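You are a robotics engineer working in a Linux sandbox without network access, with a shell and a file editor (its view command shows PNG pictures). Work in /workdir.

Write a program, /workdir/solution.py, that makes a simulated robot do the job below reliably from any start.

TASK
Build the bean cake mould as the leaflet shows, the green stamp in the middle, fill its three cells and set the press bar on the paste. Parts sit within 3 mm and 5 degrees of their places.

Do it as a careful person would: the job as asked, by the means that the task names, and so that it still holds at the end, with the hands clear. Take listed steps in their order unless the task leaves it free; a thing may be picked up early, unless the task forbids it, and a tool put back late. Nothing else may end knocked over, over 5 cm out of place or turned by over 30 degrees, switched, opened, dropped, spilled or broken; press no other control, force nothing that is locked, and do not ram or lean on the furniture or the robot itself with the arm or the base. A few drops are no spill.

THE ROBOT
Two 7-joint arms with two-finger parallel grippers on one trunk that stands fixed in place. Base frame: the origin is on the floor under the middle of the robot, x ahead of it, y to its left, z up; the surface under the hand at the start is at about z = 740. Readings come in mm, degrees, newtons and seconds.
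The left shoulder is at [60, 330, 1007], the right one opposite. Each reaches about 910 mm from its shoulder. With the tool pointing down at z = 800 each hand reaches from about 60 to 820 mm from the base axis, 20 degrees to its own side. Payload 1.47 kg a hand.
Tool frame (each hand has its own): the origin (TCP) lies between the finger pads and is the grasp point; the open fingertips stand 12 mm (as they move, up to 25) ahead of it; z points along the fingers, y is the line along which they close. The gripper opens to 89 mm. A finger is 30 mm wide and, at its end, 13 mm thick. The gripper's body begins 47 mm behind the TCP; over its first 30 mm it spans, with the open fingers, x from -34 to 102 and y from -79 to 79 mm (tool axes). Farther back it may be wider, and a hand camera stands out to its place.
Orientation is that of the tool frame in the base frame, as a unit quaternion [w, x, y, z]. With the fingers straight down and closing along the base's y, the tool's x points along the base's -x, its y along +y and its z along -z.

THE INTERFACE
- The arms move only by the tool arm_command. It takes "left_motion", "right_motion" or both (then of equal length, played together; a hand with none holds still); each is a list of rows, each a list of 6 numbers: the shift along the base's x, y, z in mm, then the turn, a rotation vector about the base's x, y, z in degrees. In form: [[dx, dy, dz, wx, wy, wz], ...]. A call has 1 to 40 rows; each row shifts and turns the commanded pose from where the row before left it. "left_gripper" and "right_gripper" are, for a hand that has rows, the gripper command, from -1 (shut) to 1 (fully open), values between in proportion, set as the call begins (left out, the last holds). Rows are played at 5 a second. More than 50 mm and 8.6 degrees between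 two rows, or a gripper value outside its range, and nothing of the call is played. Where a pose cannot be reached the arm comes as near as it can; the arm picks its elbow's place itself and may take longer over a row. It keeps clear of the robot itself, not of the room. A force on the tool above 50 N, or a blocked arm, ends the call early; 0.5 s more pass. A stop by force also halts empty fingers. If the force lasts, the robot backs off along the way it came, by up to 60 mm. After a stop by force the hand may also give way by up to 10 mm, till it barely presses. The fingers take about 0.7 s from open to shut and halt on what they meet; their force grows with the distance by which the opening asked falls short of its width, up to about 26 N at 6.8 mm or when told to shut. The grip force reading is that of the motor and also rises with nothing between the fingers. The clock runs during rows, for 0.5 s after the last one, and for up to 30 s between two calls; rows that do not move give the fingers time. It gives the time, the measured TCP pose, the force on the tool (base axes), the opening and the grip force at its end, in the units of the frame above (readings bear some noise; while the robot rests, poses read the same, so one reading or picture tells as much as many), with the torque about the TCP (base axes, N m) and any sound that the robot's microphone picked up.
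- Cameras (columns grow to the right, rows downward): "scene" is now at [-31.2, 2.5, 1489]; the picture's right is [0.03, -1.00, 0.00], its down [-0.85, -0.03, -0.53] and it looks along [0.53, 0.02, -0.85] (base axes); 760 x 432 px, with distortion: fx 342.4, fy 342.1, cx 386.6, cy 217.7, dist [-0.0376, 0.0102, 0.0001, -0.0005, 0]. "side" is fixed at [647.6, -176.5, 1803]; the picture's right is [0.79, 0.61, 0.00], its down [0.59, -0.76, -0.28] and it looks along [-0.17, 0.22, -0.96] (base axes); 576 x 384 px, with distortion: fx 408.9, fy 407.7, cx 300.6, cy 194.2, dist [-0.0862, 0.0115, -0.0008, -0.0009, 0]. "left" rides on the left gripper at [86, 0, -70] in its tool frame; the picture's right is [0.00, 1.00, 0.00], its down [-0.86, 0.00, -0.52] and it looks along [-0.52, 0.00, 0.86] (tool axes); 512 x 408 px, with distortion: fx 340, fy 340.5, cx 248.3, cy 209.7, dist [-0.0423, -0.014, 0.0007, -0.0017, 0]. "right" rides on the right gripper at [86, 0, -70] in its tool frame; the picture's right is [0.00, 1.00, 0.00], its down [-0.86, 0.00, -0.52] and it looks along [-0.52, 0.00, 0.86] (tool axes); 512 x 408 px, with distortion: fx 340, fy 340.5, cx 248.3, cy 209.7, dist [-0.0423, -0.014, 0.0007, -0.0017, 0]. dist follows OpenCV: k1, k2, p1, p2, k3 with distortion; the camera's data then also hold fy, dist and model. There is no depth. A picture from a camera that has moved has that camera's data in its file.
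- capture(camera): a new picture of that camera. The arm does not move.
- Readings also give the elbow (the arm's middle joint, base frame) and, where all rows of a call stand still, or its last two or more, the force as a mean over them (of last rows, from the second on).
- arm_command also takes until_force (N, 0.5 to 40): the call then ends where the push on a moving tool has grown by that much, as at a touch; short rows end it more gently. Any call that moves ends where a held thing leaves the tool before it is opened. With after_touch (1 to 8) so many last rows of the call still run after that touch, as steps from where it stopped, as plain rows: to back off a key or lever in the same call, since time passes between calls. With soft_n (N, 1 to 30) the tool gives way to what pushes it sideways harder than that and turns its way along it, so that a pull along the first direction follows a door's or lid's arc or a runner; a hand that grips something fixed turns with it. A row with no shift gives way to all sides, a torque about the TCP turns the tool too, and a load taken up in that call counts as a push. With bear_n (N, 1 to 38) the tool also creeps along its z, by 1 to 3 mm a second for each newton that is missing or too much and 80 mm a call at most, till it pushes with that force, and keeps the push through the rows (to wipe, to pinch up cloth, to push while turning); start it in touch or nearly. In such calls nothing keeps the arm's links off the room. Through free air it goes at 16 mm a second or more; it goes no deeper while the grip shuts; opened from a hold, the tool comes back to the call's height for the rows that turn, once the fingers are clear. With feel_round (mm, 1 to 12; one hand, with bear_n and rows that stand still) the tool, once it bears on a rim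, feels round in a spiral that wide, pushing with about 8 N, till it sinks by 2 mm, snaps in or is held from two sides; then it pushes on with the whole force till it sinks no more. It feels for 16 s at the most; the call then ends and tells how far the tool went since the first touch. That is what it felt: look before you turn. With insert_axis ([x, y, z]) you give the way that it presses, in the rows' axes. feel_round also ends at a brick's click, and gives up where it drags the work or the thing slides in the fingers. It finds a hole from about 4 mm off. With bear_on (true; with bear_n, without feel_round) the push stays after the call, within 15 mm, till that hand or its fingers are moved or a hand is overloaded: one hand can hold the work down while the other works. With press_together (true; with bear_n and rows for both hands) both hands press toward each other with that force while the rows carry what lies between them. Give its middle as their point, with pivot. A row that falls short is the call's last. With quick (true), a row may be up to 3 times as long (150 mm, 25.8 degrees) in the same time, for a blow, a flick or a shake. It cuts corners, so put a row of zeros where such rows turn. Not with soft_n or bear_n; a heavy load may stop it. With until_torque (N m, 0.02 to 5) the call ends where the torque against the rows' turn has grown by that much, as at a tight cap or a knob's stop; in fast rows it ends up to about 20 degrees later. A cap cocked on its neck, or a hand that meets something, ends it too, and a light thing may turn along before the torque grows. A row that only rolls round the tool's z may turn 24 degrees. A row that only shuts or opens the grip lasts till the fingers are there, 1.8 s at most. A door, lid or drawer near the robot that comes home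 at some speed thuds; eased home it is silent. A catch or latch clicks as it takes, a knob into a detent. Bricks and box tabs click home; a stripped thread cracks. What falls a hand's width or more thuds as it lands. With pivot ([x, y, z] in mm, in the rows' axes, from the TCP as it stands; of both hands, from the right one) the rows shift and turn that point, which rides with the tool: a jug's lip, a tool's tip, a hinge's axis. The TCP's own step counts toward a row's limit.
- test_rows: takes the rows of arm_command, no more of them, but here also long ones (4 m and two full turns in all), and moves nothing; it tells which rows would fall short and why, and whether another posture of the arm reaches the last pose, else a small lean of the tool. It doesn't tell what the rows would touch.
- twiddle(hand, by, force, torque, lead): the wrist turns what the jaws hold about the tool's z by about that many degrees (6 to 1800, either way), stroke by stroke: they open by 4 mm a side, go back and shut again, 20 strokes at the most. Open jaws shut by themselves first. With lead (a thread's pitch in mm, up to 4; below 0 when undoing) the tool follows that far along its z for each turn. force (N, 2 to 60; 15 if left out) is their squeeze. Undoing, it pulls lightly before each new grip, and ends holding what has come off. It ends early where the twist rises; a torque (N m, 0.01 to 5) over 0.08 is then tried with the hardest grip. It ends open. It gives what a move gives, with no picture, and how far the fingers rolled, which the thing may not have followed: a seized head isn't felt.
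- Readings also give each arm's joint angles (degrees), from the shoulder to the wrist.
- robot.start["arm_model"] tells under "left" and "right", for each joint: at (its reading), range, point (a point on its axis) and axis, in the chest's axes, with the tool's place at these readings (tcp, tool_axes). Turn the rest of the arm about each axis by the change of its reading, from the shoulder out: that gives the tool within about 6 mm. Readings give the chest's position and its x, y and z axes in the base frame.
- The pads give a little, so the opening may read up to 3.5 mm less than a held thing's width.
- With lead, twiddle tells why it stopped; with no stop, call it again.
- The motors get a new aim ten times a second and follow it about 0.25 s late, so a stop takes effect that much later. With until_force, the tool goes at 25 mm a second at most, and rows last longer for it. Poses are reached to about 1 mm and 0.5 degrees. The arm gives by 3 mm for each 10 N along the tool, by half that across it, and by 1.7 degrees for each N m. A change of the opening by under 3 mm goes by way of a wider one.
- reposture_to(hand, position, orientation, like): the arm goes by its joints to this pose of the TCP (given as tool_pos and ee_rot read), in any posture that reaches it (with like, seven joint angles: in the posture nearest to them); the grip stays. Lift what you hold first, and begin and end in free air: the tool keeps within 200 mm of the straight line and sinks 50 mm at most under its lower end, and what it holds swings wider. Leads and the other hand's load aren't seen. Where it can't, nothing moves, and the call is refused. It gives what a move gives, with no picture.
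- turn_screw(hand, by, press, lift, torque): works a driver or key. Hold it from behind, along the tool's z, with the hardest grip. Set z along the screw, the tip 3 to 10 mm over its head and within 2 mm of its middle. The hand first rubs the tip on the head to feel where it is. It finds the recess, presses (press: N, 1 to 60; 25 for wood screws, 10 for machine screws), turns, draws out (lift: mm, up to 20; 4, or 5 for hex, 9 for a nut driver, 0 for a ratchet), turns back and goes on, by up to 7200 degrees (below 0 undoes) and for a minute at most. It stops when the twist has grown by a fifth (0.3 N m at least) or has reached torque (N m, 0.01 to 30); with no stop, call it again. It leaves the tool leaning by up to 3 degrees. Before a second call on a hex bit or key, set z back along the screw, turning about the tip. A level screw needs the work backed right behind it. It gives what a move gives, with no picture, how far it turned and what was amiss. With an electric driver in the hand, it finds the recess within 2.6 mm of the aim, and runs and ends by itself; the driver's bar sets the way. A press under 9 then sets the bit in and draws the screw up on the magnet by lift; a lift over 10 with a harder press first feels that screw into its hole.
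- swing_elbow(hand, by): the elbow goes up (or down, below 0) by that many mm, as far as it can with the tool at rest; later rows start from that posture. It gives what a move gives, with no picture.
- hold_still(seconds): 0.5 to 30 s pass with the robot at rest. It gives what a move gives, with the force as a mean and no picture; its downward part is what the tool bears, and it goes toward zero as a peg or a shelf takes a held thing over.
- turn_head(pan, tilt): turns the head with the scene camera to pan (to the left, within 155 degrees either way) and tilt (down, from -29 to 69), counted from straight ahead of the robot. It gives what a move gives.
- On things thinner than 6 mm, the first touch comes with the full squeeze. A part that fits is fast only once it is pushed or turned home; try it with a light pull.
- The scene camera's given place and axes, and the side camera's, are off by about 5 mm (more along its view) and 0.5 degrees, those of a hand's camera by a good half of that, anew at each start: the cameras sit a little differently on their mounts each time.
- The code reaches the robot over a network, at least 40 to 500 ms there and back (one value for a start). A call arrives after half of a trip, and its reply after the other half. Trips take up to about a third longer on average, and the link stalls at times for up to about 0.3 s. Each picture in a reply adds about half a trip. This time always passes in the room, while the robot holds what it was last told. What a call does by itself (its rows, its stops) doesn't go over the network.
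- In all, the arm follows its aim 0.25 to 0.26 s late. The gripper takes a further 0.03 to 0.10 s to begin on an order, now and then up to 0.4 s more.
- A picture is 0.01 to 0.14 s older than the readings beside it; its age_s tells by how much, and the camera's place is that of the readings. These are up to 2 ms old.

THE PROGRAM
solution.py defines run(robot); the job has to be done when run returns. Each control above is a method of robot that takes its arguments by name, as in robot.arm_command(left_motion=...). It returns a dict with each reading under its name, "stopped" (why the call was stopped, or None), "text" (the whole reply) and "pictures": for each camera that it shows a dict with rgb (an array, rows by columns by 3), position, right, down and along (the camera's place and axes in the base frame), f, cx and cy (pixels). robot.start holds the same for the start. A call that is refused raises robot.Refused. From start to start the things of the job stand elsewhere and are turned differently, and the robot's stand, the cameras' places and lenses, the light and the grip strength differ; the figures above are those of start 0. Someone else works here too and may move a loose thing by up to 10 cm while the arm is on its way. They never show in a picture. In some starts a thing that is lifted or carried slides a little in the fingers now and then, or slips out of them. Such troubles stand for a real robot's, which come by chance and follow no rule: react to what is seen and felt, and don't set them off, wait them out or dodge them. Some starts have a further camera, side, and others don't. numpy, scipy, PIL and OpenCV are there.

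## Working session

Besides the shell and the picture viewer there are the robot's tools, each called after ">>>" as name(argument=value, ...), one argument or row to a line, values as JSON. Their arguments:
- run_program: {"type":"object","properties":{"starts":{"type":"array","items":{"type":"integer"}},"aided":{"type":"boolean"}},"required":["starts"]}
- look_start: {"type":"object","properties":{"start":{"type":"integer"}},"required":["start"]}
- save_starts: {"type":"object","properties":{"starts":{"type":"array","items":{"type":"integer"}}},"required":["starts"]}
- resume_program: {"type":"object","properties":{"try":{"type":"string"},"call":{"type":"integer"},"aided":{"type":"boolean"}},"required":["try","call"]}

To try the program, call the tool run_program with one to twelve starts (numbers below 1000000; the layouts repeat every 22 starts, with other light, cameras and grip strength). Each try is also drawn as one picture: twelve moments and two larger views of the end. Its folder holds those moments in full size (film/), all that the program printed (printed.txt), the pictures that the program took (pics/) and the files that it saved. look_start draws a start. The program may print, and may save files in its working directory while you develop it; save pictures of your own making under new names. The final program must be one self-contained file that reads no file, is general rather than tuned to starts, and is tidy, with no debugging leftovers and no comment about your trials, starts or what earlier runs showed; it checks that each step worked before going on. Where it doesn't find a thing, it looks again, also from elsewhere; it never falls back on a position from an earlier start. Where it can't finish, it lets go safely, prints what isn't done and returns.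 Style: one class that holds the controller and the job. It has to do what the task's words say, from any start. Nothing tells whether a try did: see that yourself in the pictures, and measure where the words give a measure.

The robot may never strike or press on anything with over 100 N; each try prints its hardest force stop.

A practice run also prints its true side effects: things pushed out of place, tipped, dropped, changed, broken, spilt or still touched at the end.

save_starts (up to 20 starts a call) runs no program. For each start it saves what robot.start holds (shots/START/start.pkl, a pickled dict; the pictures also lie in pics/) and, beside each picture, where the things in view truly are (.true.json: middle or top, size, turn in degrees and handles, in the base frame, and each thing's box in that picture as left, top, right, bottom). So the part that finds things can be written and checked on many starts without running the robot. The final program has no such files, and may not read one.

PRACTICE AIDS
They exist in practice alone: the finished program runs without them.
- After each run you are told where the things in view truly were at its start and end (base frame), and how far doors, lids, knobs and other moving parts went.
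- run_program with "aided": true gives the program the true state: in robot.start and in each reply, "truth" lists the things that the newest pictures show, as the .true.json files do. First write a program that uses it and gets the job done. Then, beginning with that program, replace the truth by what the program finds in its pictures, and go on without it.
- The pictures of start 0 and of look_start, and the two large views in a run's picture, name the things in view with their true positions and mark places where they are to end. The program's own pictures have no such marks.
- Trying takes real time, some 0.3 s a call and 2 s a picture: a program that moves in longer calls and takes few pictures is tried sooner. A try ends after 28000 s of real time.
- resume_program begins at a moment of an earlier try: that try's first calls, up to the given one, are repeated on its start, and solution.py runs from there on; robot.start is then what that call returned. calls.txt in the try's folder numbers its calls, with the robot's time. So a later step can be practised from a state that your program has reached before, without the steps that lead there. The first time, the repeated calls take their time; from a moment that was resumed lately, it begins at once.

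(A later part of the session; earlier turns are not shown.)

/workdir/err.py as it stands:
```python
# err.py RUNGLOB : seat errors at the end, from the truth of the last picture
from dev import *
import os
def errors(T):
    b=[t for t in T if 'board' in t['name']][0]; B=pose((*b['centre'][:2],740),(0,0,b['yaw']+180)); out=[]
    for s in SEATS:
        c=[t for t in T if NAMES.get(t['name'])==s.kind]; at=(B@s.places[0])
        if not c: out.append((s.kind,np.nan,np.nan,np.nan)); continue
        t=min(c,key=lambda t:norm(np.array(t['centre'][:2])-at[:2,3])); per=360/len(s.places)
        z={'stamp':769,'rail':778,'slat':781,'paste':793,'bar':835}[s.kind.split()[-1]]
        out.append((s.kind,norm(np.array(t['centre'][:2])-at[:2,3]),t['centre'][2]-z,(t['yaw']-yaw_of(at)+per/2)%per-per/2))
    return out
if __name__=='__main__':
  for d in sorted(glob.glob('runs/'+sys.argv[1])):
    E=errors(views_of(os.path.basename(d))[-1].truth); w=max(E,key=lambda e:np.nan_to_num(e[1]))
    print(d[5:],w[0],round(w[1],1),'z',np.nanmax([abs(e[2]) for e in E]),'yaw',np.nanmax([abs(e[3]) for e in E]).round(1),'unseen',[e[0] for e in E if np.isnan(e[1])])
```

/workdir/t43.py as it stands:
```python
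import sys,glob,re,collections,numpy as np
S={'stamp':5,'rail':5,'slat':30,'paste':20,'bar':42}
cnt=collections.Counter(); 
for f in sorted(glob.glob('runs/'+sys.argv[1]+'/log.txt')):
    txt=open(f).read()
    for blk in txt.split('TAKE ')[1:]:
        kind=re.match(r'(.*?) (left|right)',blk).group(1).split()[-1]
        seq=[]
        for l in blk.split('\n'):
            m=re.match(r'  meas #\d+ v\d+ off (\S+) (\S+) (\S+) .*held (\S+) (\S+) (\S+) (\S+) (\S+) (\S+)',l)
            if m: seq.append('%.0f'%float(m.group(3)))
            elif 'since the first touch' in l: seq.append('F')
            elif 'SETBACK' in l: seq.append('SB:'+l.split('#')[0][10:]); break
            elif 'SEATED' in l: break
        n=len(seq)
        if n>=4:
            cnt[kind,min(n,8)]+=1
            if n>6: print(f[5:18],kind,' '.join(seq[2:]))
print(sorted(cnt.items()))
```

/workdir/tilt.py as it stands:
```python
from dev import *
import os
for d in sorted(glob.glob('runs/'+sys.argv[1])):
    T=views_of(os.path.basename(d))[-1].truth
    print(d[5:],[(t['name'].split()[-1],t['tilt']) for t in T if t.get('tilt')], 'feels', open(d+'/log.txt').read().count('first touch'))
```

>>> run_program(
  starts=[1056,1057,1058,1059,1060,1061,1062,1063,1064,1065,1066,1067],
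  aided=true,
)

```text
start 1056: the program ran to its end; ended at 781 s after 423 calls; force stops 0; side effects: none; picture: runs/045_start1056/film.png
truly, at the start (base frame, mm): mould board middle [366.0, 19.0, 796.0], turned -94.0 degrees; mould rail middle [420.0, 412.0, 757.0], turned 88.0 degrees; mould rail middle [354.0, 322.0, 757.0], turned 81.0 degrees; cross slat middle [667.0, 395.0, 755.0], turned -174.0 degrees; cross slat middle [546.0, 333.0, 755.0], turned -146.0 degrees; cross slat middle [273.0, 323.0, 755.0], turned 64.0 degrees; cross slat middle [451.0, 220.0, 755.0], turned -7.0 degrees; flower stamp middle [278.0, -374.0, 748.0], turned -33.0 degrees; ring stamp middle [260.0, -180.0, 748.0], turned -78.0 degrees; lattice stamp middle [293.0, -279.0, 748.0], turned 19.0 degrees; bean paste block middle [418.0, -348.0, 761.0], turned -11.0 degrees; bean paste block middle [422.0, -202.0, 761.0], turned 142.0 degrees; bean paste block middle [515.0, -306.0, 757.0], turned -54.0 degrees; press bar middle [513.0, -102.0, 765.0], turned 95.0 degrees; leaflet middle [667.0, -66.0, 873.0], turned -88.0 degrees; paste tray middle [411.0, -282.0, 744.0], turned -94.0 degrees
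truly, at the end (base frame, mm): mould board middle [364.0, 16.0, 796.0], turned -95.0 degrees; mould rail middle [333.0, 18.0, 778.0], turned 85.0 degrees; mould rail middle [394.0, 13.0, 778.0], turned 85.0 degrees; cross slat middle [361.0, -15.0, 781.0], turned 175.0 degrees; cross slat middle [371.0, 106.0, 781.0], turned 175.0 degrees; cross slat middle [357.0, -74.0, 781.0], turned -4.0 degrees; cross slat middle [366.0, 45.0, 781.0], turned -5.0 degrees; ring stamp middle [364.0, 16.0, 769.0], turned -95.0 degrees; lattice stamp middle [359.0, -44.0, 769.0], turned -4.0 degrees; bean paste block middle [359.0, -44.0, 793.0], turned -5.0 degrees; bean paste block middle [368.0, 77.0, 793.0], turned 176.0 degrees; bean paste block middle [364.0, 17.0, 793.0], turned -5.0 degrees; press bar middle [363.0, 16.0, 835.0], turned 85.0 degrees; ribbed tin middle [324.0, -630.0, 759.0], turned -90.0 degrees; ribbed tin middle [494.0, -630.0, 759.0], turned -90.0 degrees; paste tray middle [411.0, -282.0, 744.0], turned -94.0 degrees

start 1057: the program ran to its end; ended at 890 s after 466 calls; force stops 0; side effects: none; picture: runs/045_start1057/film.png
truly, at the start (base frame, mm): mould board middle [529.0, 28.0, 796.0], turned -88.0 degrees; mould rail middle [476.0, 354.0, 757.0], turned 75.0 degrees; mould rail middle [609.0, 376.0, 757.0], turned 133.0 degrees; cross slat middle [831.0, 317.0, 755.0], turned -118.0 degrees; cross slat middle [679.0, 159.0, 755.0], turned 20.0 degrees; cross slat middle [745.0, 305.0, 755.0], turned -82.0 degrees; cross slat middle [582.0, 241.0, 755.0], turned -160.0 degrees; flower stamp middle [485.0, -423.0, 748.0], turned -98.0 degrees; ring stamp middle [706.0, -230.0, 748.0], turned -6.0 degrees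; lattice stamp middle [503.0, -318.0, 748.0], turned -155.0 degrees; bean paste block middle [774.0, -380.0, 757.0], turned -7.0 degrees; bean paste block middle [471.0, -218.0, 757.0], turned -47.0 degrees; bean paste block middle [718.0, -305.0, 757.0], turned -43.0 degrees; press bar middle [704.0, -50.0, 765.0], turned -90.0 degrees; paste tray middle [609.0, -320.0, 744.0], turned -90.0 degrees
truly, at the end (base frame, mm): mould board middle [529.0, 27.0, 796.0], turned -88.0 degrees; mould rail middle [497.0, 27.0, 778.0], turned 92.0 degrees; mould rail middle [559.0, 29.0, 778.0], turned 92.0 degrees; cross slat middle [529.0, -2.0, 781.0], turned -178.0 degrees; cross slat middle [531.0, -62.0, 781.0], turned 2.0 degrees; cross slat middle [527.0, 58.0, 781.0], turned -178.0 degrees; cross slat middle [526.0, 118.0, 781.0], turned -178.0 degrees; flower stamp middle [527.0, 88.0, 769.0], turned -89.0 degrees; ring stamp middle [529.0, 28.0, 769.0], turned 2.0 degrees; lattice stamp middle [531.0, -33.0, 769.0], turned -88.0 degrees; bean paste block middle [530.0, -32.0, 793.0], turned 91.0 degrees; bean paste block middle [526.0, 87.0, 793.0], turned 2.0 degrees; bean paste block middle [528.0, 28.0, 793.0], turned 2.0 degrees; press bar middle [528.0, 28.0, 835.0], turned -88.0 degrees; ribbed tin middle [524.0, -680.0, 759.0], turned -90.0 degrees; bean dumpling pack middle [504.0, 755.0, 749.0], turned -86.0 degrees

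start 1058: the program ran to its end; ended at 742 s after 462 calls; force stops 0; side effects: none; picture: runs/045_start1058/film.png
truly, at the start (base frame, mm): mould board middle [529.0, -105.0, 796.0], turned -91.0 degrees; mould rail middle [497.0, 231.0, 757.0], turned -84.0 degrees; mould rail middle [705.0, 164.0, 757.0], turned 173.0 degrees; cross slat middle [700.0, 287.0, 755.0], turned 122.0 degrees; cross slat middle [445.0, 154.0, 755.0], turned 83.0 degrees; cross slat middle [693.0, 33.0, 755.0], turned 11.0 degrees; cross slat middle [672.0, 84.0, 755.0], turned -9.0 degrees; flower stamp middle [698.0, -371.0, 748.0], turned -66.0 degrees; ring stamp middle [467.0, -328.0, 748.0], turned 161.0 degrees; lattice stamp middle [463.0, -466.0, 748.0], turned -124.0 degrees; bean paste block middle [661.0, -475.0, 757.0], turned -161.0 degrees; bean paste block middle [556.0, -498.0, 761.0], turned -179.0 degrees; bean paste block middle [464.0, -582.0, 757.0], turned 39.0 degrees; press bar middle [694.0, -145.0, 765.0], turned -90.0 degrees; bean dumpling pack middle [504.0, 655.0, 749.0], turned -86.0 degrees; paste tray middle [567.0, -404.0, 744.0], turned -89.0 degrees
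truly, at the end (base frame, mm): mould board middle [528.0, -105.0, 796.0], turned -91.0 degrees; mould rail middle [559.0, -104.0, 778.0], turned -91.0 degrees; mould rail middle [497.0, -104.0, 778.0], turned 89.0 degrees; cross slat middle [528.0, -75.0, 781.0], turned -1.0 degrees; cross slat middle [528.0, -134.0, 781.0], turned -1.0 degrees; cross slat middle [529.0, -15.0, 781.0], turned -1.0 degrees; cross slat middle [527.0, -195.0, 781.0], turned -1.0 degrees; flower stamp middle [529.0, -44.0, 769.0], turned -1.0 degrees; ring stamp middle [528.0, -105.0, 769.0], turned 179.0 degrees; lattice stamp middle [528.0, -164.0, 769.0], turned -90.0 degrees; bean paste block middle [529.0, -104.0, 793.0], turned -91.0 degrees; bean paste block middle [530.0, -45.0, 793.0], turned -90.0 degrees; bean paste block middle [528.0, -164.0, 793.0], turned 89.0 degrees; press bar middle [528.0, -105.0, 835.0], turned -91.0 degrees; bean dumpling pack middle [504.0, 655.0, 749.0], turned -86.0 degrees; paste tray middle [567.0, -404.0, 744.0], turned -89.0 degrees

start 1059: the program ran to its end; ended at 774 s after 439 calls; force stops 0; side effects: none; picture: runs/045_start1059/film.png
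truly, at the start (base frame, mm): mould board middle [523.0, -70.0, 796.0], turned -90.0 degrees; mould rail middle [447.0, 271.0, 757.0], turned -91.0 degrees; mould rail middle [513.0, 246.0, 757.0], turned -83.0 degrees; cross slat middle [666.0, 262.0, 755.0], turned -66.0 degrees; cross slat middle [870.0, 235.0, 755.0], turned 107.0 degrees; cross slat middle [594.0, 188.0, 755.0], turned -65.0 degrees; cross slat middle [716.0, 147.0, 755.0], turned 1.0 degrees; flower stamp middle [466.0, -385.0, 748.0], turned 38.0 degrees; ring stamp middle [521.0, -265.0, 748.0], turned -75.0 degrees; lattice stamp middle [724.0, -245.0, 748.0], turned -99.0 degrees; bean paste block middle [625.0, -394.0, 761.0], turned -12.0 degrees; bean paste block middle [615.0, -466.0, 761.0], turned -6.0 degrees; bean paste block middle [833.0, -346.0, 757.0], turned 39.0 degrees; press bar middle [733.0, -39.0, 765.0], turned -80.0 degrees; paste tray middle [622.0, -373.0, 744.0], turned -91.0 degrees
truly, at the end (base frame, mm): mould board middle [523.0, -70.0, 796.0], turned -90.0 degrees; mould rail middle [491.0, -71.0, 778.0], turned -90.0 degrees; mould rail middle [553.0, -71.0, 778.0], turned -90.0 degrees; cross slat middle [522.0, -41.0, 781.0], turned 180.0 degrees; cross slat middle [522.0, -101.0, 781.0], turned 0.0 degrees; cross slat middle [522.0, 20.0, 781.0], turned 180.0 degrees; cross slat middle [522.0, -161.0, 781.0], turned 0.0 degrees; flower stamp middle [523.0, -10.0, 769.0], turned 90.0 degrees; ring stamp middle [523.0, -70.0, 769.0], turned -90.0 degrees; lattice stamp middle [523.0, -130.0, 769.0], turned -90.0 degrees; bean paste block middle [522.0, -69.0, 793.0], turned -1.0 degrees; bean paste block middle [523.0, -10.0, 793.0], turned 0.0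 degrees; bean paste block middle [523.0, -131.0, 793.0], turned 90.0 degrees; press bar middle [522.0, -70.0, 835.0], turned -90.0 degrees; bean dumpling pack middle [504.0, 705.0, 749.0], turned -86.0 degrees; ribbed tin middle [524.0, -730.0, 759.0], turned -90.0 degrees

start 1060: the program ran to its end; ended at 742 s after 459 calls; force stops 0; side effects: none; picture: runs/045_start1060/film.png
truly, at the start (base frame, mm): mould board middle [552.0, 32.0, 796.0], turned -96.0 degrees; mould rail middle [494.0, 360.0, 757.0], turned -95.0 degrees; mould rail middle [533.0, 332.0, 757.0], turned -90.0 degrees; cross slat middle [854.0, 301.0, 755.0], turned 121.0 degrees; cross slat middle [438.0, 303.0, 755.0], turned -76.0 degrees; cross slat middle [611.0, 298.0, 755.0], turned -23.0 degrees; cross slat middle [745.0, 364.0, 755.0], turned -42.0 degrees; flower stamp middle [468.0, -389.0, 748.0], turned -176.0 degrees; ring stamp middle [734.0, -249.0, 748.0], turned -100.0 degrees; lattice stamp middle [497.0, -242.0, 748.0], turned 65.0 degrees; bean paste block middle [609.0, -314.0, 761.0], turned -172.0 degrees; bean paste block middle [486.0, -317.0, 757.0], turned -24.0 degrees; bean paste block middle [743.0, -364.0, 757.0], turned 151.0 degrees; press bar middle [714.0, 114.0, 765.0], turned -99.0 degrees; paste tray middle [609.0, -270.0, 744.0], turned -90.0 degrees
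truly, at the end (base frame, mm): mould board middle [552.0, 32.0, 796.0], turned -96.0 degrees; mould rail middle [521.0, 35.0, 778.0], turned -96.0 degrees; mould rail middle [583.0, 28.0, 778.0], turned -96.0 degrees; cross slat middle [549.0, 1.0, 781.0], turned -6.0 degrees; cross slat middle [561.0, 121.0, 781.0], turned 174.0 degrees; cross slat middle [543.0, -58.0, 781.0], turned 174.0 degrees; cross slat middle [555.0, 61.0, 781.0], turned -6.0 degrees; flower stamp middle [559.0, 92.0, 769.0], turned 174.0 degrees; ring stamp middle [552.0, 32.0, 769.0], turned -96.0 degrees; lattice stamp middle [547.0, -27.0, 769.0], turned 84.0 degrees; bean paste block middle [558.0, 93.0, 793.0], turned -96.0 degrees; bean paste block middle [547.0, -28.0, 793.0], turned -6.0 degrees; bean paste block middle [552.0, 32.0, 793.0], turned 174.0 degrees; press bar middle [552.0, 31.0, 835.0], turned -96.0 degrees; ribbed tin middle [524.0, -630.0, 759.0], turned -90.0 degrees

start 1061: the program ran to its end; ended at 775 s after 466 calls; force stops 0; side effects: none; picture: runs/045_start1061/film.png
truly, at the start (base frame, mm): mould board middle [466.0, -20.0, 796.0], turned -93.0 degrees; mould rail middle [416.0, 340.0, 757.0], turned -79.0 degrees; mould rail middle [493.0, 256.0, 757.0], turned -92.0 degrees; cross slat middle [705.0, 288.0, 755.0], turned -25.0 degrees; cross slat middle [566.0, 313.0, 755.0], turned -78.0 degrees; cross slat middle [655.0, 393.0, 755.0], turned 152.0 degrees; cross slat middle [662.0, 146.0, 755.0], turned -110.0 degrees; flower stamp middle [402.0, -390.0, 748.0], turned 179.0 degrees; ring stamp middle [439.0, -248.0, 748.0], turned 87.0 degrees; lattice stamp middle [657.0, -284.0, 748.0], turned 120.0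 degrees; bean paste block middle [752.0, -412.0, 757.0], turned 77.0 degrees; bean paste block middle [472.0, -381.0, 757.0], turned 176.0 degrees; bean paste block middle [673.0, -411.0, 757.0], turned -43.0 degrees; press bar middle [669.0, -72.0, 765.0], turned -84.0 degrees; paste tray middle [559.0, -320.0, 744.0], turned -90.0 degrees
truly, at the end (base frame, mm): mould board middle [464.0, -23.0, 796.0], turned -93.0 degrees; mould rail middle [433.0, -21.0, 778.0], turned -93.0 degrees; mould rail middle [494.0, -25.0, 778.0], turned -93.0 degrees; cross slat middle [465.0, 7.0, 781.0], turned -3.0 degrees; cross slat middle [459.0, -113.0, 781.0], turned 177.0 degrees; cross slat middle [462.0, -53.0, 781.0], turned 177.0 degrees; cross slat middle [468.0, 67.0, 781.0], turned 177.0 degrees; flower stamp middle [467.0, 38.0, 769.0], turned 177.0 degrees; ring stamp middle [464.0, -23.0, 769.0], turned 87.0 degrees; lattice stamp middle [461.0, -82.0, 769.0], turned 88.0 degrees; bean paste block middle [467.0, 38.0, 793.0], turned 87.0 degrees; bean paste block middle [460.0, -82.0, 793.0], turned 177.0 degrees; bean paste block middle [464.0, -22.0, 793.0], turned -3.0 degrees; press bar middle [464.0, -23.0, 835.0], turned -93.0 degrees; ribbed tin middle [474.0, -680.0, 759.0], turned -90.0 degrees; bean dumpling pack middle [454.0, 755.0, 749.0], turned -86.0 degrees

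start 1062: the program ran to its end; ended at 987 s after 470 calls; force stops 0; side effects: none; picture: runs/045_start1062/film.png
truly, at the start (base frame, mm): mould board middle [590.0, 95.0, 796.0], turned -79.0 degrees; mould rail middle [514.0, 408.0, 757.0], turned -101.0 degrees; mould rail middle [599.0, 477.0, 757.0], turned 94.0 degrees; cross slat middle [749.0, 324.0, 755.0], turned -7.0 degrees; cross slat middle [615.0, 290.0, 755.0], turned 19.0 degrees; cross slat middle [851.0, 469.0, 755.0], turned -57.0 degrees; cross slat middle [767.0, 257.0, 755.0], turned 167.0 degrees; flower stamp middle [779.0, -245.0, 748.0], turned 39.0 degrees; ring stamp middle [533.0, -113.0, 748.0], turned -121.0 degrees; lattice stamp middle [514.0, -208.0, 748.0], turned 74.0 degrees; bean paste block middle [654.0, -237.0, 761.0], turned -132.0 degrees; bean paste block middle [863.0, -281.0, 757.0], turned 118.0 degrees; bean paste block middle [537.0, -329.0, 757.0], turned 150.0 degrees; press bar middle [755.0, -8.0, 765.0], turned -92.0 degrees; paste tray middle [644.0, -234.0, 744.0], turned -89.0 degrees
truly, at the end (base frame, mm): mould board middle [584.0, 93.0, 796.0], turned -80.0 degrees; mould rail middle [553.0, 87.0, 778.0], turned -80.0 degrees; mould rail middle [614.0, 98.0, 778.0], turned 100.0 degrees; cross slat middle [600.0, 3.0, 781.0], turned 10.0 degrees; cross slat middle [568.0, 180.0, 781.0], turned 10.0 degrees; cross slat middle [588.0, 62.0, 781.0], turned 10.0 degrees; cross slat middle [579.0, 121.0, 781.0], turned -170.0 degrees; flower stamp middle [573.0, 152.0, 769.0], turned 100.0 degrees; ring stamp middle [584.0, 92.0, 769.0], turned -80.0 degrees; lattice stamp middle [595.0, 34.0, 769.0], turned 100.0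 degrees; bean paste block middle [584.0, 93.0, 793.0], turned -80.0 degrees; bean paste block middle [593.0, 33.0, 793.0], turned -170.0 degrees; bean paste block middle [572.0, 152.0, 793.0], turned -170.0 degrees; press bar middle [583.0, 93.0, 835.0], turned -80.0 degrees; ribbed tin middle [574.0, -580.0, 759.0], turned -90.0 degrees

start 1063: the program ran to its end; ended at 2798 s after 1254 calls; force stops 0; side effects: none; picture: runs/045_start1063/film.png
truly, at the start (base frame, mm): mould board middle [520.0, -47.0, 796.0], turned -94.0 degrees; mould rail middle [434.0, 230.0, 757.0], turned -90.0 degrees; mould rail middle [505.0, 404.0, 757.0], turned -92.0 degrees; cross slat middle [673.0, 152.0, 755.0], turned 177.0 degrees; cross slat middle [392.0, 113.0, 755.0], turned -83.0 degrees; cross slat middle [612.0, 227.0, 755.0], turned 23.0 degrees; cross slat middle [747.0, 240.0, 755.0], turned -9.0 degrees; flower stamp middle [415.0, -489.0, 748.0], turned 60.0 degrees; ring stamp middle [658.0, -300.0, 748.0], turned 129.0 degrees; lattice stamp middle [397.0, -250.0, 748.0], turned -59.0 degrees; bean paste block middle [408.0, -340.0, 757.0], turned -14.0 degrees; bean paste block middle [526.0, -405.0, 761.0], turned -8.0 degrees; bean paste block middle [629.0, -401.0, 757.0], turned 45.0 degrees; press bar middle [645.0, -28.0, 765.0], turned -90.0 degrees; paste tray middle [512.0, -347.0, 744.0], turned -91.0 degrees
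truly, at the end (base frame, mm): mould board middle [519.0, -47.0, 796.0], turned -93.0 degrees; mould rail middle [550.0, -49.0, 778.0], turned 87.0 degrees; mould rail middle [488.0, -45.0, 778.0], turned -93.0 degrees; cross slat middle [513.0, -137.0, 781.0], turned 177.0 degrees; cross slat middle [518.0, -77.0, 781.0], turned -3.0 degrees; cross slat middle [524.0, 43.0, 781.0], turned -3.0 degrees; cross slat middle [521.0, -17.0, 781.0], turned -4.0 degrees; flower stamp middle [523.0, 13.0, 769.0], turned 87.0 degrees; ring stamp middle [519.0, -47.0, 769.0], turned 177.0 degrees; lattice stamp middle [516.0, -107.0, 769.0], turned -93.0 degrees; bean paste block middle [516.0, -108.0, 793.0], turned -4.0 degrees; bean paste block middle [524.0, 12.0, 793.0], turned -3.0 degrees; bean paste block middle [519.0, -47.0, 793.0], turned 87.0 degrees; press bar middle [520.0, -48.0, 835.0], turned -93.0 degrees; bean dumpling pack middle [454.0, 705.0, 749.0], turned -86.0 degrees; ribbed tin middle [474.0, -730.0, 759.0], turned -90.0 degrees

start 1064: the program ran to its end; ended at 717 s after 432 calls; force stops 0; side effects: none; picture: runs/045_start1064/film.png
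truly, at the start (base frame, mm): mould board middle [521.0, 24.0, 796.0], turned -92.0 degrees; mould rail middle [468.0, 313.0, 757.0], turned -103.0 degrees; mould rail middle [529.0, 378.0, 757.0], turned -94.0 degrees; cross slat middle [829.0, 399.0, 755.0], turned 171.0 degrees; cross slat middle [650.0, 383.0, 755.0], turned -104.0 degrees; cross slat middle [691.0, 174.0, 755.0], turned 172.0 degrees; cross slat middle [712.0, 246.0, 755.0], turned 179.0 degrees; flower stamp middle [483.0, -296.0, 748.0], turned -175.0 degrees; ring stamp middle [489.0, -192.0, 748.0], turned -14.0 degrees; lattice stamp middle [491.0, -376.0, 748.0], turned 176.0 degrees; bean paste block middle [705.0, -386.0, 757.0], turned 40.0 degrees; bean paste block middle [827.0, -259.0, 757.0], turned 25.0 degrees; bean paste block middle [742.0, -237.0, 757.0], turned -167.0 degrees; press bar middle [702.0, -1.0, 765.0], turned -95.0 degrees; paste tray middle [609.0, -270.0, 744.0], turned -90.0 degrees
truly, at the end (base frame, mm): mould board middle [520.0, 24.0, 796.0], turned -92.0 degrees; mould rail middle [489.0, 25.0, 778.0], turned -92.0 degrees; mould rail middle [550.0, 23.0, 778.0], turned -92.0 degrees; cross slat middle [518.0, -6.0, 781.0], turned 178.0 degrees; cross slat middle [523.0, 114.0, 781.0], turned 178.0 degrees; cross slat middle [521.0, 54.0, 781.0], turned 178.0 degrees; cross slat middle [516.0, -66.0, 781.0], turned 178.0 degrees; flower stamp middle [522.0, 84.0, 769.0], turned 178.0 degrees; ring stamp middle [519.0, 24.0, 769.0], turned -2.0 degrees; lattice stamp middle [518.0, -36.0, 769.0], turned 178.0 degrees; bean paste block middle [519.0, 24.0, 793.0], turned 88.0 degrees; bean paste block middle [517.0, -38.0, 793.0], turned 88.0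 degrees; bean paste block middle [522.0, 84.0, 793.0], turned -92.0 degrees; press bar middle [520.0, 24.0, 835.0], turned -92.0 degrees; ribbed tin middle [524.0, -630.0, 759.0], turned -90.0 degrees

start 1065: the program ran to its end; ended at 676 s after 426 calls; force stops 0; side effects: none; picture: runs/045_start1065/film.png
truly, at the start (base frame, mm): mould board middle [578.0, -67.0, 796.0], turned -95.0 degrees; mould rail middle [477.0, 263.0, 757.0], turned -73.0 degrees; mould rail middle [544.0, 230.0, 757.0], turned -90.0 degrees; cross slat middle [664.0, 346.0, 755.0], turned 110.0 degrees; cross slat middle [803.0, 216.0, 755.0], turned -15.0 degrees; cross slat middle [642.0, 242.0, 755.0], turned 5.0 degrees; cross slat middle [787.0, 321.0, 755.0], turned 105.0 degrees; flower stamp middle [504.0, -506.0, 748.0], turned -159.0 degrees; ring stamp middle [507.0, -295.0, 748.0], turned -75.0 degrees; lattice stamp middle [490.0, -429.0, 748.0], turned 119.0 degrees; bean paste block middle [728.0, -269.0, 757.0], turned 142.0 degrees; bean paste block middle [766.0, -425.0, 757.0], turned 125.0 degrees; bean paste block middle [600.0, -386.0, 761.0], turned 117.0 degrees; press bar middle [714.0, -26.0, 765.0], turned 90.0 degrees; paste tray middle [609.0, -370.0, 744.0], turned -90.0 degrees
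truly, at the end (base frame, mm): mould board middle [576.0, -67.0, 796.0], turned -95.0 degrees; mould rail middle [545.0, -65.0, 778.0], turned -95.0 degrees; mould rail middle [606.0, -70.0, 778.0], turned -95.0 degrees; cross slat middle [569.0, -157.0, 781.0], turned -5.0 degrees; cross slat middle [578.0, -37.0, 781.0], turned -5.0 degrees; cross slat middle [583.0, 22.0, 781.0], turned -4.0 degrees; cross slat middle [573.0, -98.0, 781.0], turned 175.0 degrees; flower stamp middle [581.0, -7.0, 769.0], turned 175.0 degrees; ring stamp middle [576.0, -67.0, 769.0], turned -95.0 degrees; lattice stamp middle [572.0, -127.0, 769.0], turned 85.0 degrees; bean paste block middle [576.0, -69.0, 793.0], turned 175.0 degrees; bean paste block middle [571.0, -127.0, 793.0], turned 175.0 degrees; bean paste block middle [581.0, -8.0, 793.0], turned 175.0 degrees; press bar middle [576.0, -68.0, 835.0], turned 85.0 degrees; bean dumpling pack middle [504.0, 705.0, 749.0], turned -86.0 degrees; ribbed tin middle [524.0, -730.0, 759.0], turned -90.0 degrees

start 1066: the program ran to its end; ended at 1103 s after 576 calls; force stops 0; side effects: none; picture: runs/045_start1066/film.png
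truly, at the start (base frame, mm): mould board middle [623.0, -23.0, 796.0], turned -95.0 degrees; mould rail middle [508.0, 57.0, 757.0], turned -90.0 degrees; mould rail middle [569.0, 283.0, 757.0], turned -104.0 degrees; cross slat middle [659.0, 348.0, 755.0], turned 115.0 degrees; cross slat middle [832.0, 298.0, 755.0], turned 54.0 degrees; cross slat middle [497.0, 373.0, 755.0], turned 96.0 degrees; cross slat middle [760.0, 472.0, 755.0], turned 111.0 degrees; flower stamp middle [513.0, -411.0, 748.0], turned 2.0 degrees; ring stamp middle [532.0, -237.0, 748.0], turned 164.0 degrees; lattice stamp middle [529.0, -325.0, 748.0], turned -110.0 degrees; bean paste block middle [840.0, -312.0, 757.0], turned -110.0 degrees; bean paste block middle [512.0, -484.0, 757.0], turned 131.0 degrees; bean paste block middle [647.0, -257.0, 761.0], turned 165.0 degrees; press bar middle [765.0, -100.0, 765.0], turned -95.0 degrees; paste tray middle [638.0, -317.0, 744.0], turned -88.0 degrees
truly, at the end (base frame, mm): mould board middle [623.0, -23.0, 796.0], turned -95.0 degrees; mould rail middle [653.0, -25.0, 778.0], turned -95.0 degrees; mould rail middle [591.0, -19.0, 778.0], turned -95.0 degrees; cross slat middle [620.0, -52.0, 781.0], turned -6.0 degrees; cross slat middle [625.0, 7.0, 781.0], turned -5.0 degrees; cross slat middle [631.0, 67.0, 781.0], turned -6.0 degrees; cross slat middle [614.0, -111.0, 781.0], turned 175.0 degrees; flower stamp middle [629.0, 38.0, 769.0], turned -5.0 degrees; ring stamp middle [623.0, -22.0, 769.0], turned 175.0 degrees; lattice stamp middle [617.0, -83.0, 769.0], turned -95.0 degrees; bean paste block middle [617.0, -81.0, 793.0], turned 174.0 degrees; bean paste block middle [628.0, 39.0, 793.0], turned 175.0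 degrees; bean paste block middle [622.0, -21.0, 793.0], turned 175.0 degrees; press bar middle [623.0, -22.0, 835.0], turned -95.0 degrees; ribbed tin middle [574.0, -680.0, 759.0], turned -90.0 degrees

start 1067: the program ran to its end; ended at 785 s after 460 calls; force stops 0; side effects: none; picture: runs/045_start1067/film.png
truly, at the start (base frame, mm): mould board middle [479.0, 1.0, 796.0], turned -98.0 degrees; mould rail middle [400.0, 322.0, 757.0], turned -85.0 degrees; mould rail middle [465.0, 402.0, 757.0], turned 89.0 degrees; cross slat middle [689.0, 312.0, 755.0], turned -87.0 degrees; cross slat middle [519.0, 290.0, 755.0], turned 92.0 degrees; cross slat middle [634.0, 431.0, 755.0], turned -35.0 degrees; cross slat middle [684.0, 180.0, 755.0], turned 12.0 degrees; flower stamp middle [464.0, -444.0, 748.0], turned 143.0 degrees; ring stamp middle [461.0, -228.0, 748.0], turned -78.0 degrees; lattice stamp middle [430.0, -351.0, 748.0], turned 38.0 degrees; bean paste block middle [696.0, -264.0, 757.0], turned 129.0 degrees; bean paste block middle [572.0, -396.0, 761.0], turned -175.0 degrees; bean paste block middle [652.0, -347.0, 757.0], turned 52.0 degrees; press bar middle [699.0, -63.0, 765.0], turned -90.0 degrees; paste tray middle [559.0, -320.0, 744.0], turned -90.0 degrees
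truly, at the end (base frame, mm): mould board middle [478.0, 2.0, 796.0], turned -98.0 degrees; mould rail middle [447.0, 7.0, 778.0], turned -98.0 degrees; mould rail middle [508.0, -2.0, 778.0], turned 82.0 degrees; cross slat middle [481.0, 32.0, 781.0], turned 172.0 degrees; cross slat middle [464.0, -87.0, 781.0], turned -8.0 degrees; cross slat middle [473.0, -27.0, 781.0], turned -8.0 degrees; cross slat middle [490.0, 91.0, 781.0], turned -8.0 degrees; flower stamp middle [486.0, 61.0, 769.0], turned 172.0 degrees; ring stamp middle [478.0, 2.0, 769.0], turned -98.0 degrees; lattice stamp middle [469.0, -58.0, 769.0], turned 82.0 degrees; bean paste block middle [478.0, 2.0, 793.0], turned 172.0 degrees; bean paste block middle [468.0, -58.0, 793.0], turned -98.0 degrees; bean paste block middle [486.0, 61.0, 793.0], turned 82.0 degrees; press bar middle [478.0, 1.0, 835.0], turned -98.0 degrees; ribbed tin middle [474.0, -680.0, 759.0], turned -90.0 degrees; bean dumpling pack middle [454.0, 755.0, 749.0], turned -86.0 degrees
```

```bash
cd /workdir; grep -h "SETBACK\|FOUND\|RESCUE\|SEARCH\|DRAG\|UNSEATED\|NOT SEATED\|CRASH\|UNFIN\|HANDED" -H runs/045*/log.txt | cut -c15-170; python3 t43.py '045*'; python3 err.py '045*' | tail -15; python3 tilt.py '045*' | tail -12; grep "TAKE" runs/045_start1063/log.txt | cut -c1-130
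```

```text
1057/log.txt:  SETBACK it is no longer there #334 v109 last 774 -381 -2 board -415 -235
1057/log.txt:  FOUND #348 v112 818 -458 16 yaw -5 tilt 0 true 818 -458 17 yaw -5 tilt 0
1058/log.txt:  NOT SEATED #275 v89 0.5 -1.3 0.1 -3.7 0.0 -0.0
1058/log.txt:  NOT SEATED #275 v89 0.5 -1.3 0.1 -3.7 0.0 -0.0
1059/log.txt:  SETBACK it is not seen in its seat #127 v39 last 522 -130 21 board -61 0
1059/log.txt:  FOUND #139 v42 522 -130 30 yaw 90 tilt 0 true 522 -130 29 yaw -90 tilt 0
1060/log.txt:  SETBACK it was not lifted #362 v116 last 526 -316 60 board -349 -9
1060/log.txt:  FOUND #374 v119 528 -316 16 yaw 141 tilt 0 true 528 -315 17 yaw -39 tilt 0
1061/log.txt:  SETBACK it is no longer there #375 v121 last 472 -381 -1 board -357 -29
1061/log.txt:  FOUND #387 v124 484 -317 16 yaw 86 tilt 1 true 483 -317 17 yaw 176 tilt 0
1062/log.txt:  SETBACK it is no longer there #355 v116 last 863 -281 -1 board -417 -209
1062/log.txt:  FOUND #369 v119 906 -311 17 yaw 28 tilt 0 true 906 -311 17 yaw 119 tilt 0
1062/log.txt: RESCUE handover 15s
1062/log.txt:  HANDED #408 v128 left open 41.8 held -0.2 0.0 0.6 0.0 -0.0 -0.0
1063/log.txt:  SETBACK it was not lifted #68 v18 last 660 -300 60 board -243 -156
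1063/log.txt:  FOUND #81 v21 657 -295 9 yaw 33 tilt 1 true 658 -295 8 yaw 123 tilt 0
1063/log.txt:  SETBACK it does not go in #281 v90 last 521 43 35 board 90 3
1063/log.txt:  FOUND #300 v94 609 229 16 yaw 23 tilt 1 true 609 228 15 yaw 23 tilt 0
1063/log.txt:  UNSEATED #312 v97 3 3 sup 0.13 0.0 -4.0 -0.0 -0.0 -0.0 0.5
1063/log.txt:  UNSEATED #312 v97 4 3 sup 0.27 2.9 0.8 -0.0 0.0 0.0 0.2
1063/log.txt: SEARCH #332 v103 rail ['481 -42 767 -27 31 -91']
1063/log.txt: SEARCH #343 v106 rail ['481 -42 767 -27 31 -91']
1063/log.txt: SEARCH #352 v109 rail ['481 -42 767 -27 31 -91']
1063/log.txt: SEARCH #363 v112 rail ['481 -42 767 -27 31 -91']
1063/log.txt: SEARCH #383 v118 rail ['481 -42 767 -27 31 -91', '549 -50 771 -67 70 -72']
1063/log.txt:  SETBACK the hand met something #389 v120 last 482 -42 26 board 4 36
1063/log.txt:  FOUND #401 v123 492 -43 41 yaw -94 tilt 38 true 492 -43 42 yaw -94 tilt 38
1063/log.txt: SEARCH #412 v126 rail ['482 -42 767 -28 31 -90']
1063/log.txt: SEARCH #424 v129 rail ['482 -42 767 -28 31 -90']
1063/log.txt: SEARCH #435 v132 rail ['482 -42 767 -28 31 -90', '549 -50 771 -67 70 -72']
1063/log.txt:  SETBACK it does not go in #472 v146 last 549 -52 38 board -2 -30
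1063/log.txt:  FOUND #492 v150 431 230 17 yaw -91 tilt 1 true 432 230 17 yaw -91 tilt 0
1063/log.txt: RESCUE handover 10s
1063/log.txt:  SETBACK the hand met something #500 v152 last 550 -47 26 board 3 -30
1063/log.txt:  FOUND #512 v155 none true 567 -50 32 yaw -93 tilt 90
1063/log.txt: SEARCH #532 v161 rail ['430 230 739 -1 0 -91']
1063/log.txt: SEARCH #544 v164 rail ['430 230 739 -1 0 -91', '549 -49 771 69 66 68']
1063/log.txt: RESCUE handover 10s
1063/log.txt:  SETBACK it is no longer there #551 v166 last 549 -48 28 board 1 -31
1063/log.txt:  FOUND #563 v169 none true 567 -50 32 yaw -93 tilt 90
1063/log.txt: SEARCH #583 v175 rail ['430 230 739 -1 0 -91', '550 -50 772 71 68 67']
1063/log.txt: RESCUE handover 10s
1063/log.txt:DRAG rail #583 v175 at 567 -51 771 by 14 -79 lean 0
1063/log.txt:  FOUND #600 v178 none true 570 -51 32 yaw -94 tilt 90
1063/log.txt: SEARCH #611 v181 rail ['430 230 739 -1 0 -91']
1063/log.txt: SEARCH #623 v184 rail ['430 230 739 -1 0 -91', '552 -50 771 70 65 67']
1063/log.txt: RESCUE handover 10s
1063/log.txt:  SETBACK the fingers missed it #633 v187 last 552 -51 31 board -2 -34
1063/log.txt:  FOUND #645 v190 none true 564 -51 32 yaw -96 tilt 90
1063/log.txt: SEARCH #665 v196 rail ['430 230 739 -1 0 -91']
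1063/log.txt: SEARCH #677 v199 rail ['430 230 739 -1 0 -91']
1063/log.txt: SEARCH #688 v202 rail ['430 230 739 -1 0 -91', '546 -50 771 70 64 66']
1063/log.txt: RESCUE handover 10s
1063/log.txt:  SETBACK the fingers missed it #696 v205 last 547 -49 29 board 0 -28
1063/log.txt:  FOUND #708 v208 none true 562 -50 32 yaw -93 tilt 90
1063/log.txt: SEARCH #728 v214 rail ['430 230 739 -1 0 -91']
1063/log.txt: SEARCH #740 v217 rail ['430 230 739 -1 0 -91']
1063/log.txt: SEARCH #751 v220 rail ['430 230 739 -1 0 -91']
1063/log.txt: SEARCH #760 v223 rail ['430 230 739 -1 0 -91']
1063/log.txt: SEARCH #782 v229 rail ['430 230 739 -1 0 -91']
1063/log.txt: SEARCH #791 v232 rail ['430 230 739 -1 0 -91']
1063/log.txt: SEARCH #800 v235 rail ['430 230 739 -1 0 -91']
1063/log.txt: SEARCH #811 v238 rail ['430 230 739 -1 0 -91']
1063/log.txt: SEARCH #831 v244 rail ['430 230 739 -1 0 -91', '543 -49 771 -67 71 -72']
1063/log.txt: RESCUE handover 11s
1063/log.txt:DRAG rail #831 v244 at 561 -50 772 by 14 -79 lean 0
1063/log.txt:  FOUND #847 v247 577 -118 31 yaw -94 tilt 89 true 577 -117 32 yaw -94 tilt 90
1063/log.txt: RESCUE handover 11s
1063/log.txt:  SETBACK the hand did not get there #866 v252 last 519 -49 241 board -1 0
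1063/log.txt:  FOUND #888 v256 none true 576 -117 32 yaw -94 tilt 90
1063/log.txt: SEARCH #908 v262 rail ['430 230 739 -1 0 -91']
1063/log.txt: SEARCH #920 v265 rail ['430 230 739 -1 0 -91']
1063/log.txt: SEARCH #931 v268 rail ['430 230 739 -1 0 -91', '558 -116 771 -67 71 -72']
1063/log.txt: RESCUE handover 12s
1063/log.txt:  HANDED #956 v274 left open 11.8 held 0.9 0.0 0.6 0.0 0.0 0.0
1066/log.txt:  SETBACK it was not lifted #176 v56 last 608 283 60 board 303 44
1066/log.txt:  FOUND #188 v59 615 287 5 yaw 87 tilt 90 true 615 287 6 yaw -93 tilt 90
1066/log.txt: RESCUE handover 10s
1066/log.txt:  HANDED #227 v69 right open 12.0 held 0.7 0.0 1.1 0.0 0.0 0.0
1066/log.txt:  SETBACK it was not carried over #265 v81 last 647 215 64 board 238 -2
1066/log.txt:  FOUND #277 v84 654 285 14 yaw -99 tilt 0 true 655 284 15 yaw 81 tilt 0
1066/log.txt:  SETBACK it was not carried over #301 v90 last 641 147 117 board 170 -3
1066/log.txt:  FOUND #312 v93 661 205 4 yaw -131 tilt 90 true 661 204 5 yaw 49 tilt 90
1066/log.txt: RESCUE handover 10s
1066/log.txt:  HANDED #428 v129 right open 10.2 held 0.1 0.0 -1.0 0.0 0.0 0.0
1067/log.txt:  SETBACK it is no longer there #62 v16 last 461 -228 -0 board -229 -15
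1067/log.txt:  FOUND #74 v19 418 -199 9 yaw 14 tilt 1 true 418 -199 8 yaw -76 tilt 0
045_start1063 slat 34 15 9 30 13 8 31 13 F 8 32 8 8 SB:it does not go in 
045_start1063 rail 17 17 17 17 17 17 17 18 17 SB:it does not go in 
[(('bar', 4), 11), (('bar', 6), 1), (('paste', 4), 36), (('rail', 4), 24), (('rail', 5), 1), (('rail', 6), 1), (('rail', 8), 1), (('slat', 4), 37), (('slat', 5), 3), (('slat', 6), 9), (('slat', 8), 1), (('stamp', 4), 28), (('stamp', 5), 3), (('stamp', 6), 5)]
045_start1056 paste 1.7 z 0.0 yaw 1.0 unseen ['red stamp']
045_start1057 rail 1.5 z 0.0 yaw 1.0 unseen []
045_start1058 rail 1.5 z 0.0 yaw 1.0 unseen []
045_start1059 rail 1.4 z 0.0 yaw 1.0 unseen []
045_start1060 black stamp 1.4 z 0.0 yaw 0.0 unseen []
045_start1061 paste 1.3 z 0.0 yaw 1.0 unseen []
045_start1062 slat 1.9 z 0.0 yaw 0.0 unseen []
045_start1063 paste 2.1 z 0.0 yaw 1.0 unseen []
045_start1064 paste 2.2 z 0.0 yaw 0.0 unseen []
045_start1065 paste 2.0 z 0.0 yaw 1.0 unseen []
045_start1066 paste 2.2 z 0.0 yaw 1.0 unseen []
045_start1067 paste 1.7 z 0.0 yaw 0.0 unseen []
045_start1056 [] feels 2
045_start1057 [] feels 1
045_start1058 [] feels 2
045_start1059 [] feels 1
045_start1060 [] feels 1
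045_start1061 [] feels 3
045_start1062 [] feels 1
045_start1063 [] feels 3
045_start1064 [] feels 0
045_start1065 [] feels 1
045_start1066 [] feels 1
045_start1067 [] feels 1
TAKE green stamp right #56 v14 t=77 at 657 -300 740 39 cost 0.9 tilt 0 tilts False cam -51 tool tilt 0
TAKE green stamp right #81 v21 t=144 at 657 -295 740 33 cost 2.9 tilt 0 tilts False cam 33 tool tilt 1
TAKE red stamp right #106 v30 t=182 at 416 -490 740 60 cost 6.7 tilt 0 tilts False cam -120 tool tilt 0
TAKE black stamp right #131 v39 t=216 at 397 -251 740 31 cost 7.6 tilt 0 tilts False cam 121 tool tilt 0
TAKE rail left #167 v51 t=269 at 433 230 740 90 cost 1.4 tilt 0 tilts False cam -90 tool tilt 0
TAKE rail left #193 v60 t=307 at 504 404 740 88 cost 2.8 tilt 0 tilts False cam -92 tool tilt 0
TAKE slat left #230 v72 t=355 at 611 227 740 23 cost 29.4 tilt 24 tilts False cam -157 tool tilt 24
TAKE rail right #383 v118 t=771 at 481 -42 767 -91 cost 75.4 tilt 20 tilts True cam -86 tool tilt 31
TAKE rail right #435 v132 t=929 at 482 -42 767 -90 cost 101.9 tilt 10 tilts True cam 84 tool tilt 17
TAKE rail right #492 v150 t=1032 at 549 -50 771 -72 cost 40.3 tilt 78 tilts False cam -93 tool tilt 10
TAKE rail right #544 v164 t=1170 at 549 -49 771 68 cost 57.3 tilt 78 tilts False cam -93 tool tilt 10
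TAKE rail right #623 v184 t=1410 at 552 -50 771 67 cost 65.7 tilt 80 tilts False cam 79 tool tilt 32
TAKE rail right #688 v202 t=1599 at 546 -50 771 66 cost 74.6 tilt 78 tilts False cam -93 tool tilt 18
TAKE rail right #847 v247 t=2077 at 559 -117 771 -72 cost 6.2 tilt 90 tilts False cam 86 tool tilt 1
TAKE rail right #931 v268 t=2292 at 558 -116 771 -72 cost 26.8 tilt 90 tilts False cam 86 tool tilt 1
TAKE rail left #969 v279 t=2370 at 430 230 739 -91 cost 1.9 tilt 0 tilts False cam -91 tool tilt 1
TAKE slat left #1007 v291 t=2419 at 608 229 741 23 cost 32.6 tilt 24 tilts False cam 23 tool tilt 23
TAKE slat left #1033 v300 t=2476 at 672 152 740 176 cost 34.9 tilt 24 tilts False cam -4 tool tilt 24
TAKE slat left #1056 v308 t=2516 at 746 239 740 171 cost 1.8 tilt 0 tilts False cam -9 tool tilt 0
TAKE slat left #1084 v318 t=2552 at 391 114 740 97 cost 5.6 tilt 0 tilts False cam -83 tool tilt 0
TAKE paste right #1121 v330 t=2600 at 629 -401 739 46 cost 5.6 tilt 0 tilts False cam 46 tool tilt 0
TAKE paste right #1151 v339 t=2646 at 526 -406 744 82 cost 7.5 tilt 0 tilts False cam 82 tool tilt 0
TAKE paste right #1183 v348 t=2685 at 408 -341 736 76 cost 8.7 tilt 0 tilts False cam 76 tool tilt 0
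TAKE press bar right #1219 v359 t=2730 at 645 -28 739 90 cost 0.4 tilt 0 tilts False cam 90 tool tilt 0
```

```bash
cd /workdir; ls; wc -l src/*.py solution.py; cat mk.sh; ls runs | tail -20
```

```text
__pycache__
brief.txt
calib8.npy
calib_all.pkl
carry.pkl
chk.py
col.py
col2.py
dev.py
e.py
ed.py
err.py
fb.py
ff.py
ff2.py
final_v1.py
final_v2.py
fp.py
fs.py
fs2.py
leaf.pkl
lf.py
lf2.py
lf3.py
lg.sh
lint.py
load.py
m.png
m2.png
mc.py
mc0.pkl
mc1.pkl
mk.sh
mkcases.py
mkheld.py
mksurv.py
mont.py
o1.txt
o2.txt
off.py
overview.txt
pics
plot.py
res.py
rp.py
runs
shots
show.py
sm.py
solution.py
src
src_bak1
src_bak2
src_bak3
src_bak4
src_bak5
src_bak6
src_bak7
src_bak8
start0
surv.pkl
t1.py
t10.py
t11.py
t12.py
t13.py
t14.py
t15.py
t16.py
t17.py
t18.py
t19.py
t2.py
t20.py
t21.py
t22.py
t23.py
t24.py
t25.py
t26.py
t27.py
t28.py
t29.py
t3.py
t30.py
t31.py
t32.py
t33.py
t34.py
t35.py
t36.py
t37.py
t38.py
t39.py
t4.py
t40.py
t41.py
t42.py
t43.py
t44.pkl
t44.py
t45.py
t46.py
t47.pkl
t47.py
t48.pkl
t48.py
t49.py
t5.py
t50.py
t51.pkl
t51.py
t52.py
t53.pkl
t53.py
t6.py
t7.py
t8.py
t9.py
tf.py
tf2.py
tf3.py
th.py
th_out.pkl
tilt.py
ts.py
tv.py
v1.py
x1.py
x2.py
x3.py
x4.py
x5.py
xbase.py
   281 src/a_geom.py
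   456 src/b_vision.py
   845 src/c_robot.py
   120 src/path.py
   168 src/z_dev.py
  1870 solution.py
  3740 total
cat src/a_geom.py src/b_vision.py src/path.py src/c_robot.py src/z_dev.py > solution.py
[ -n "$1" ] && echo "$1" >> solution.py
python3 -m py_compile solution.py
044_start1048
044_start1049
044_start1050
044_start1051
044_start1052
044_start1053
044_start1054
044_start1055
045_start1056
045_start1057
045_start1058
045_start1059
045_start1060
045_start1061
045_start1062
045_start1063
045_start1064
045_start1065
045_start1066
045_start1067
```

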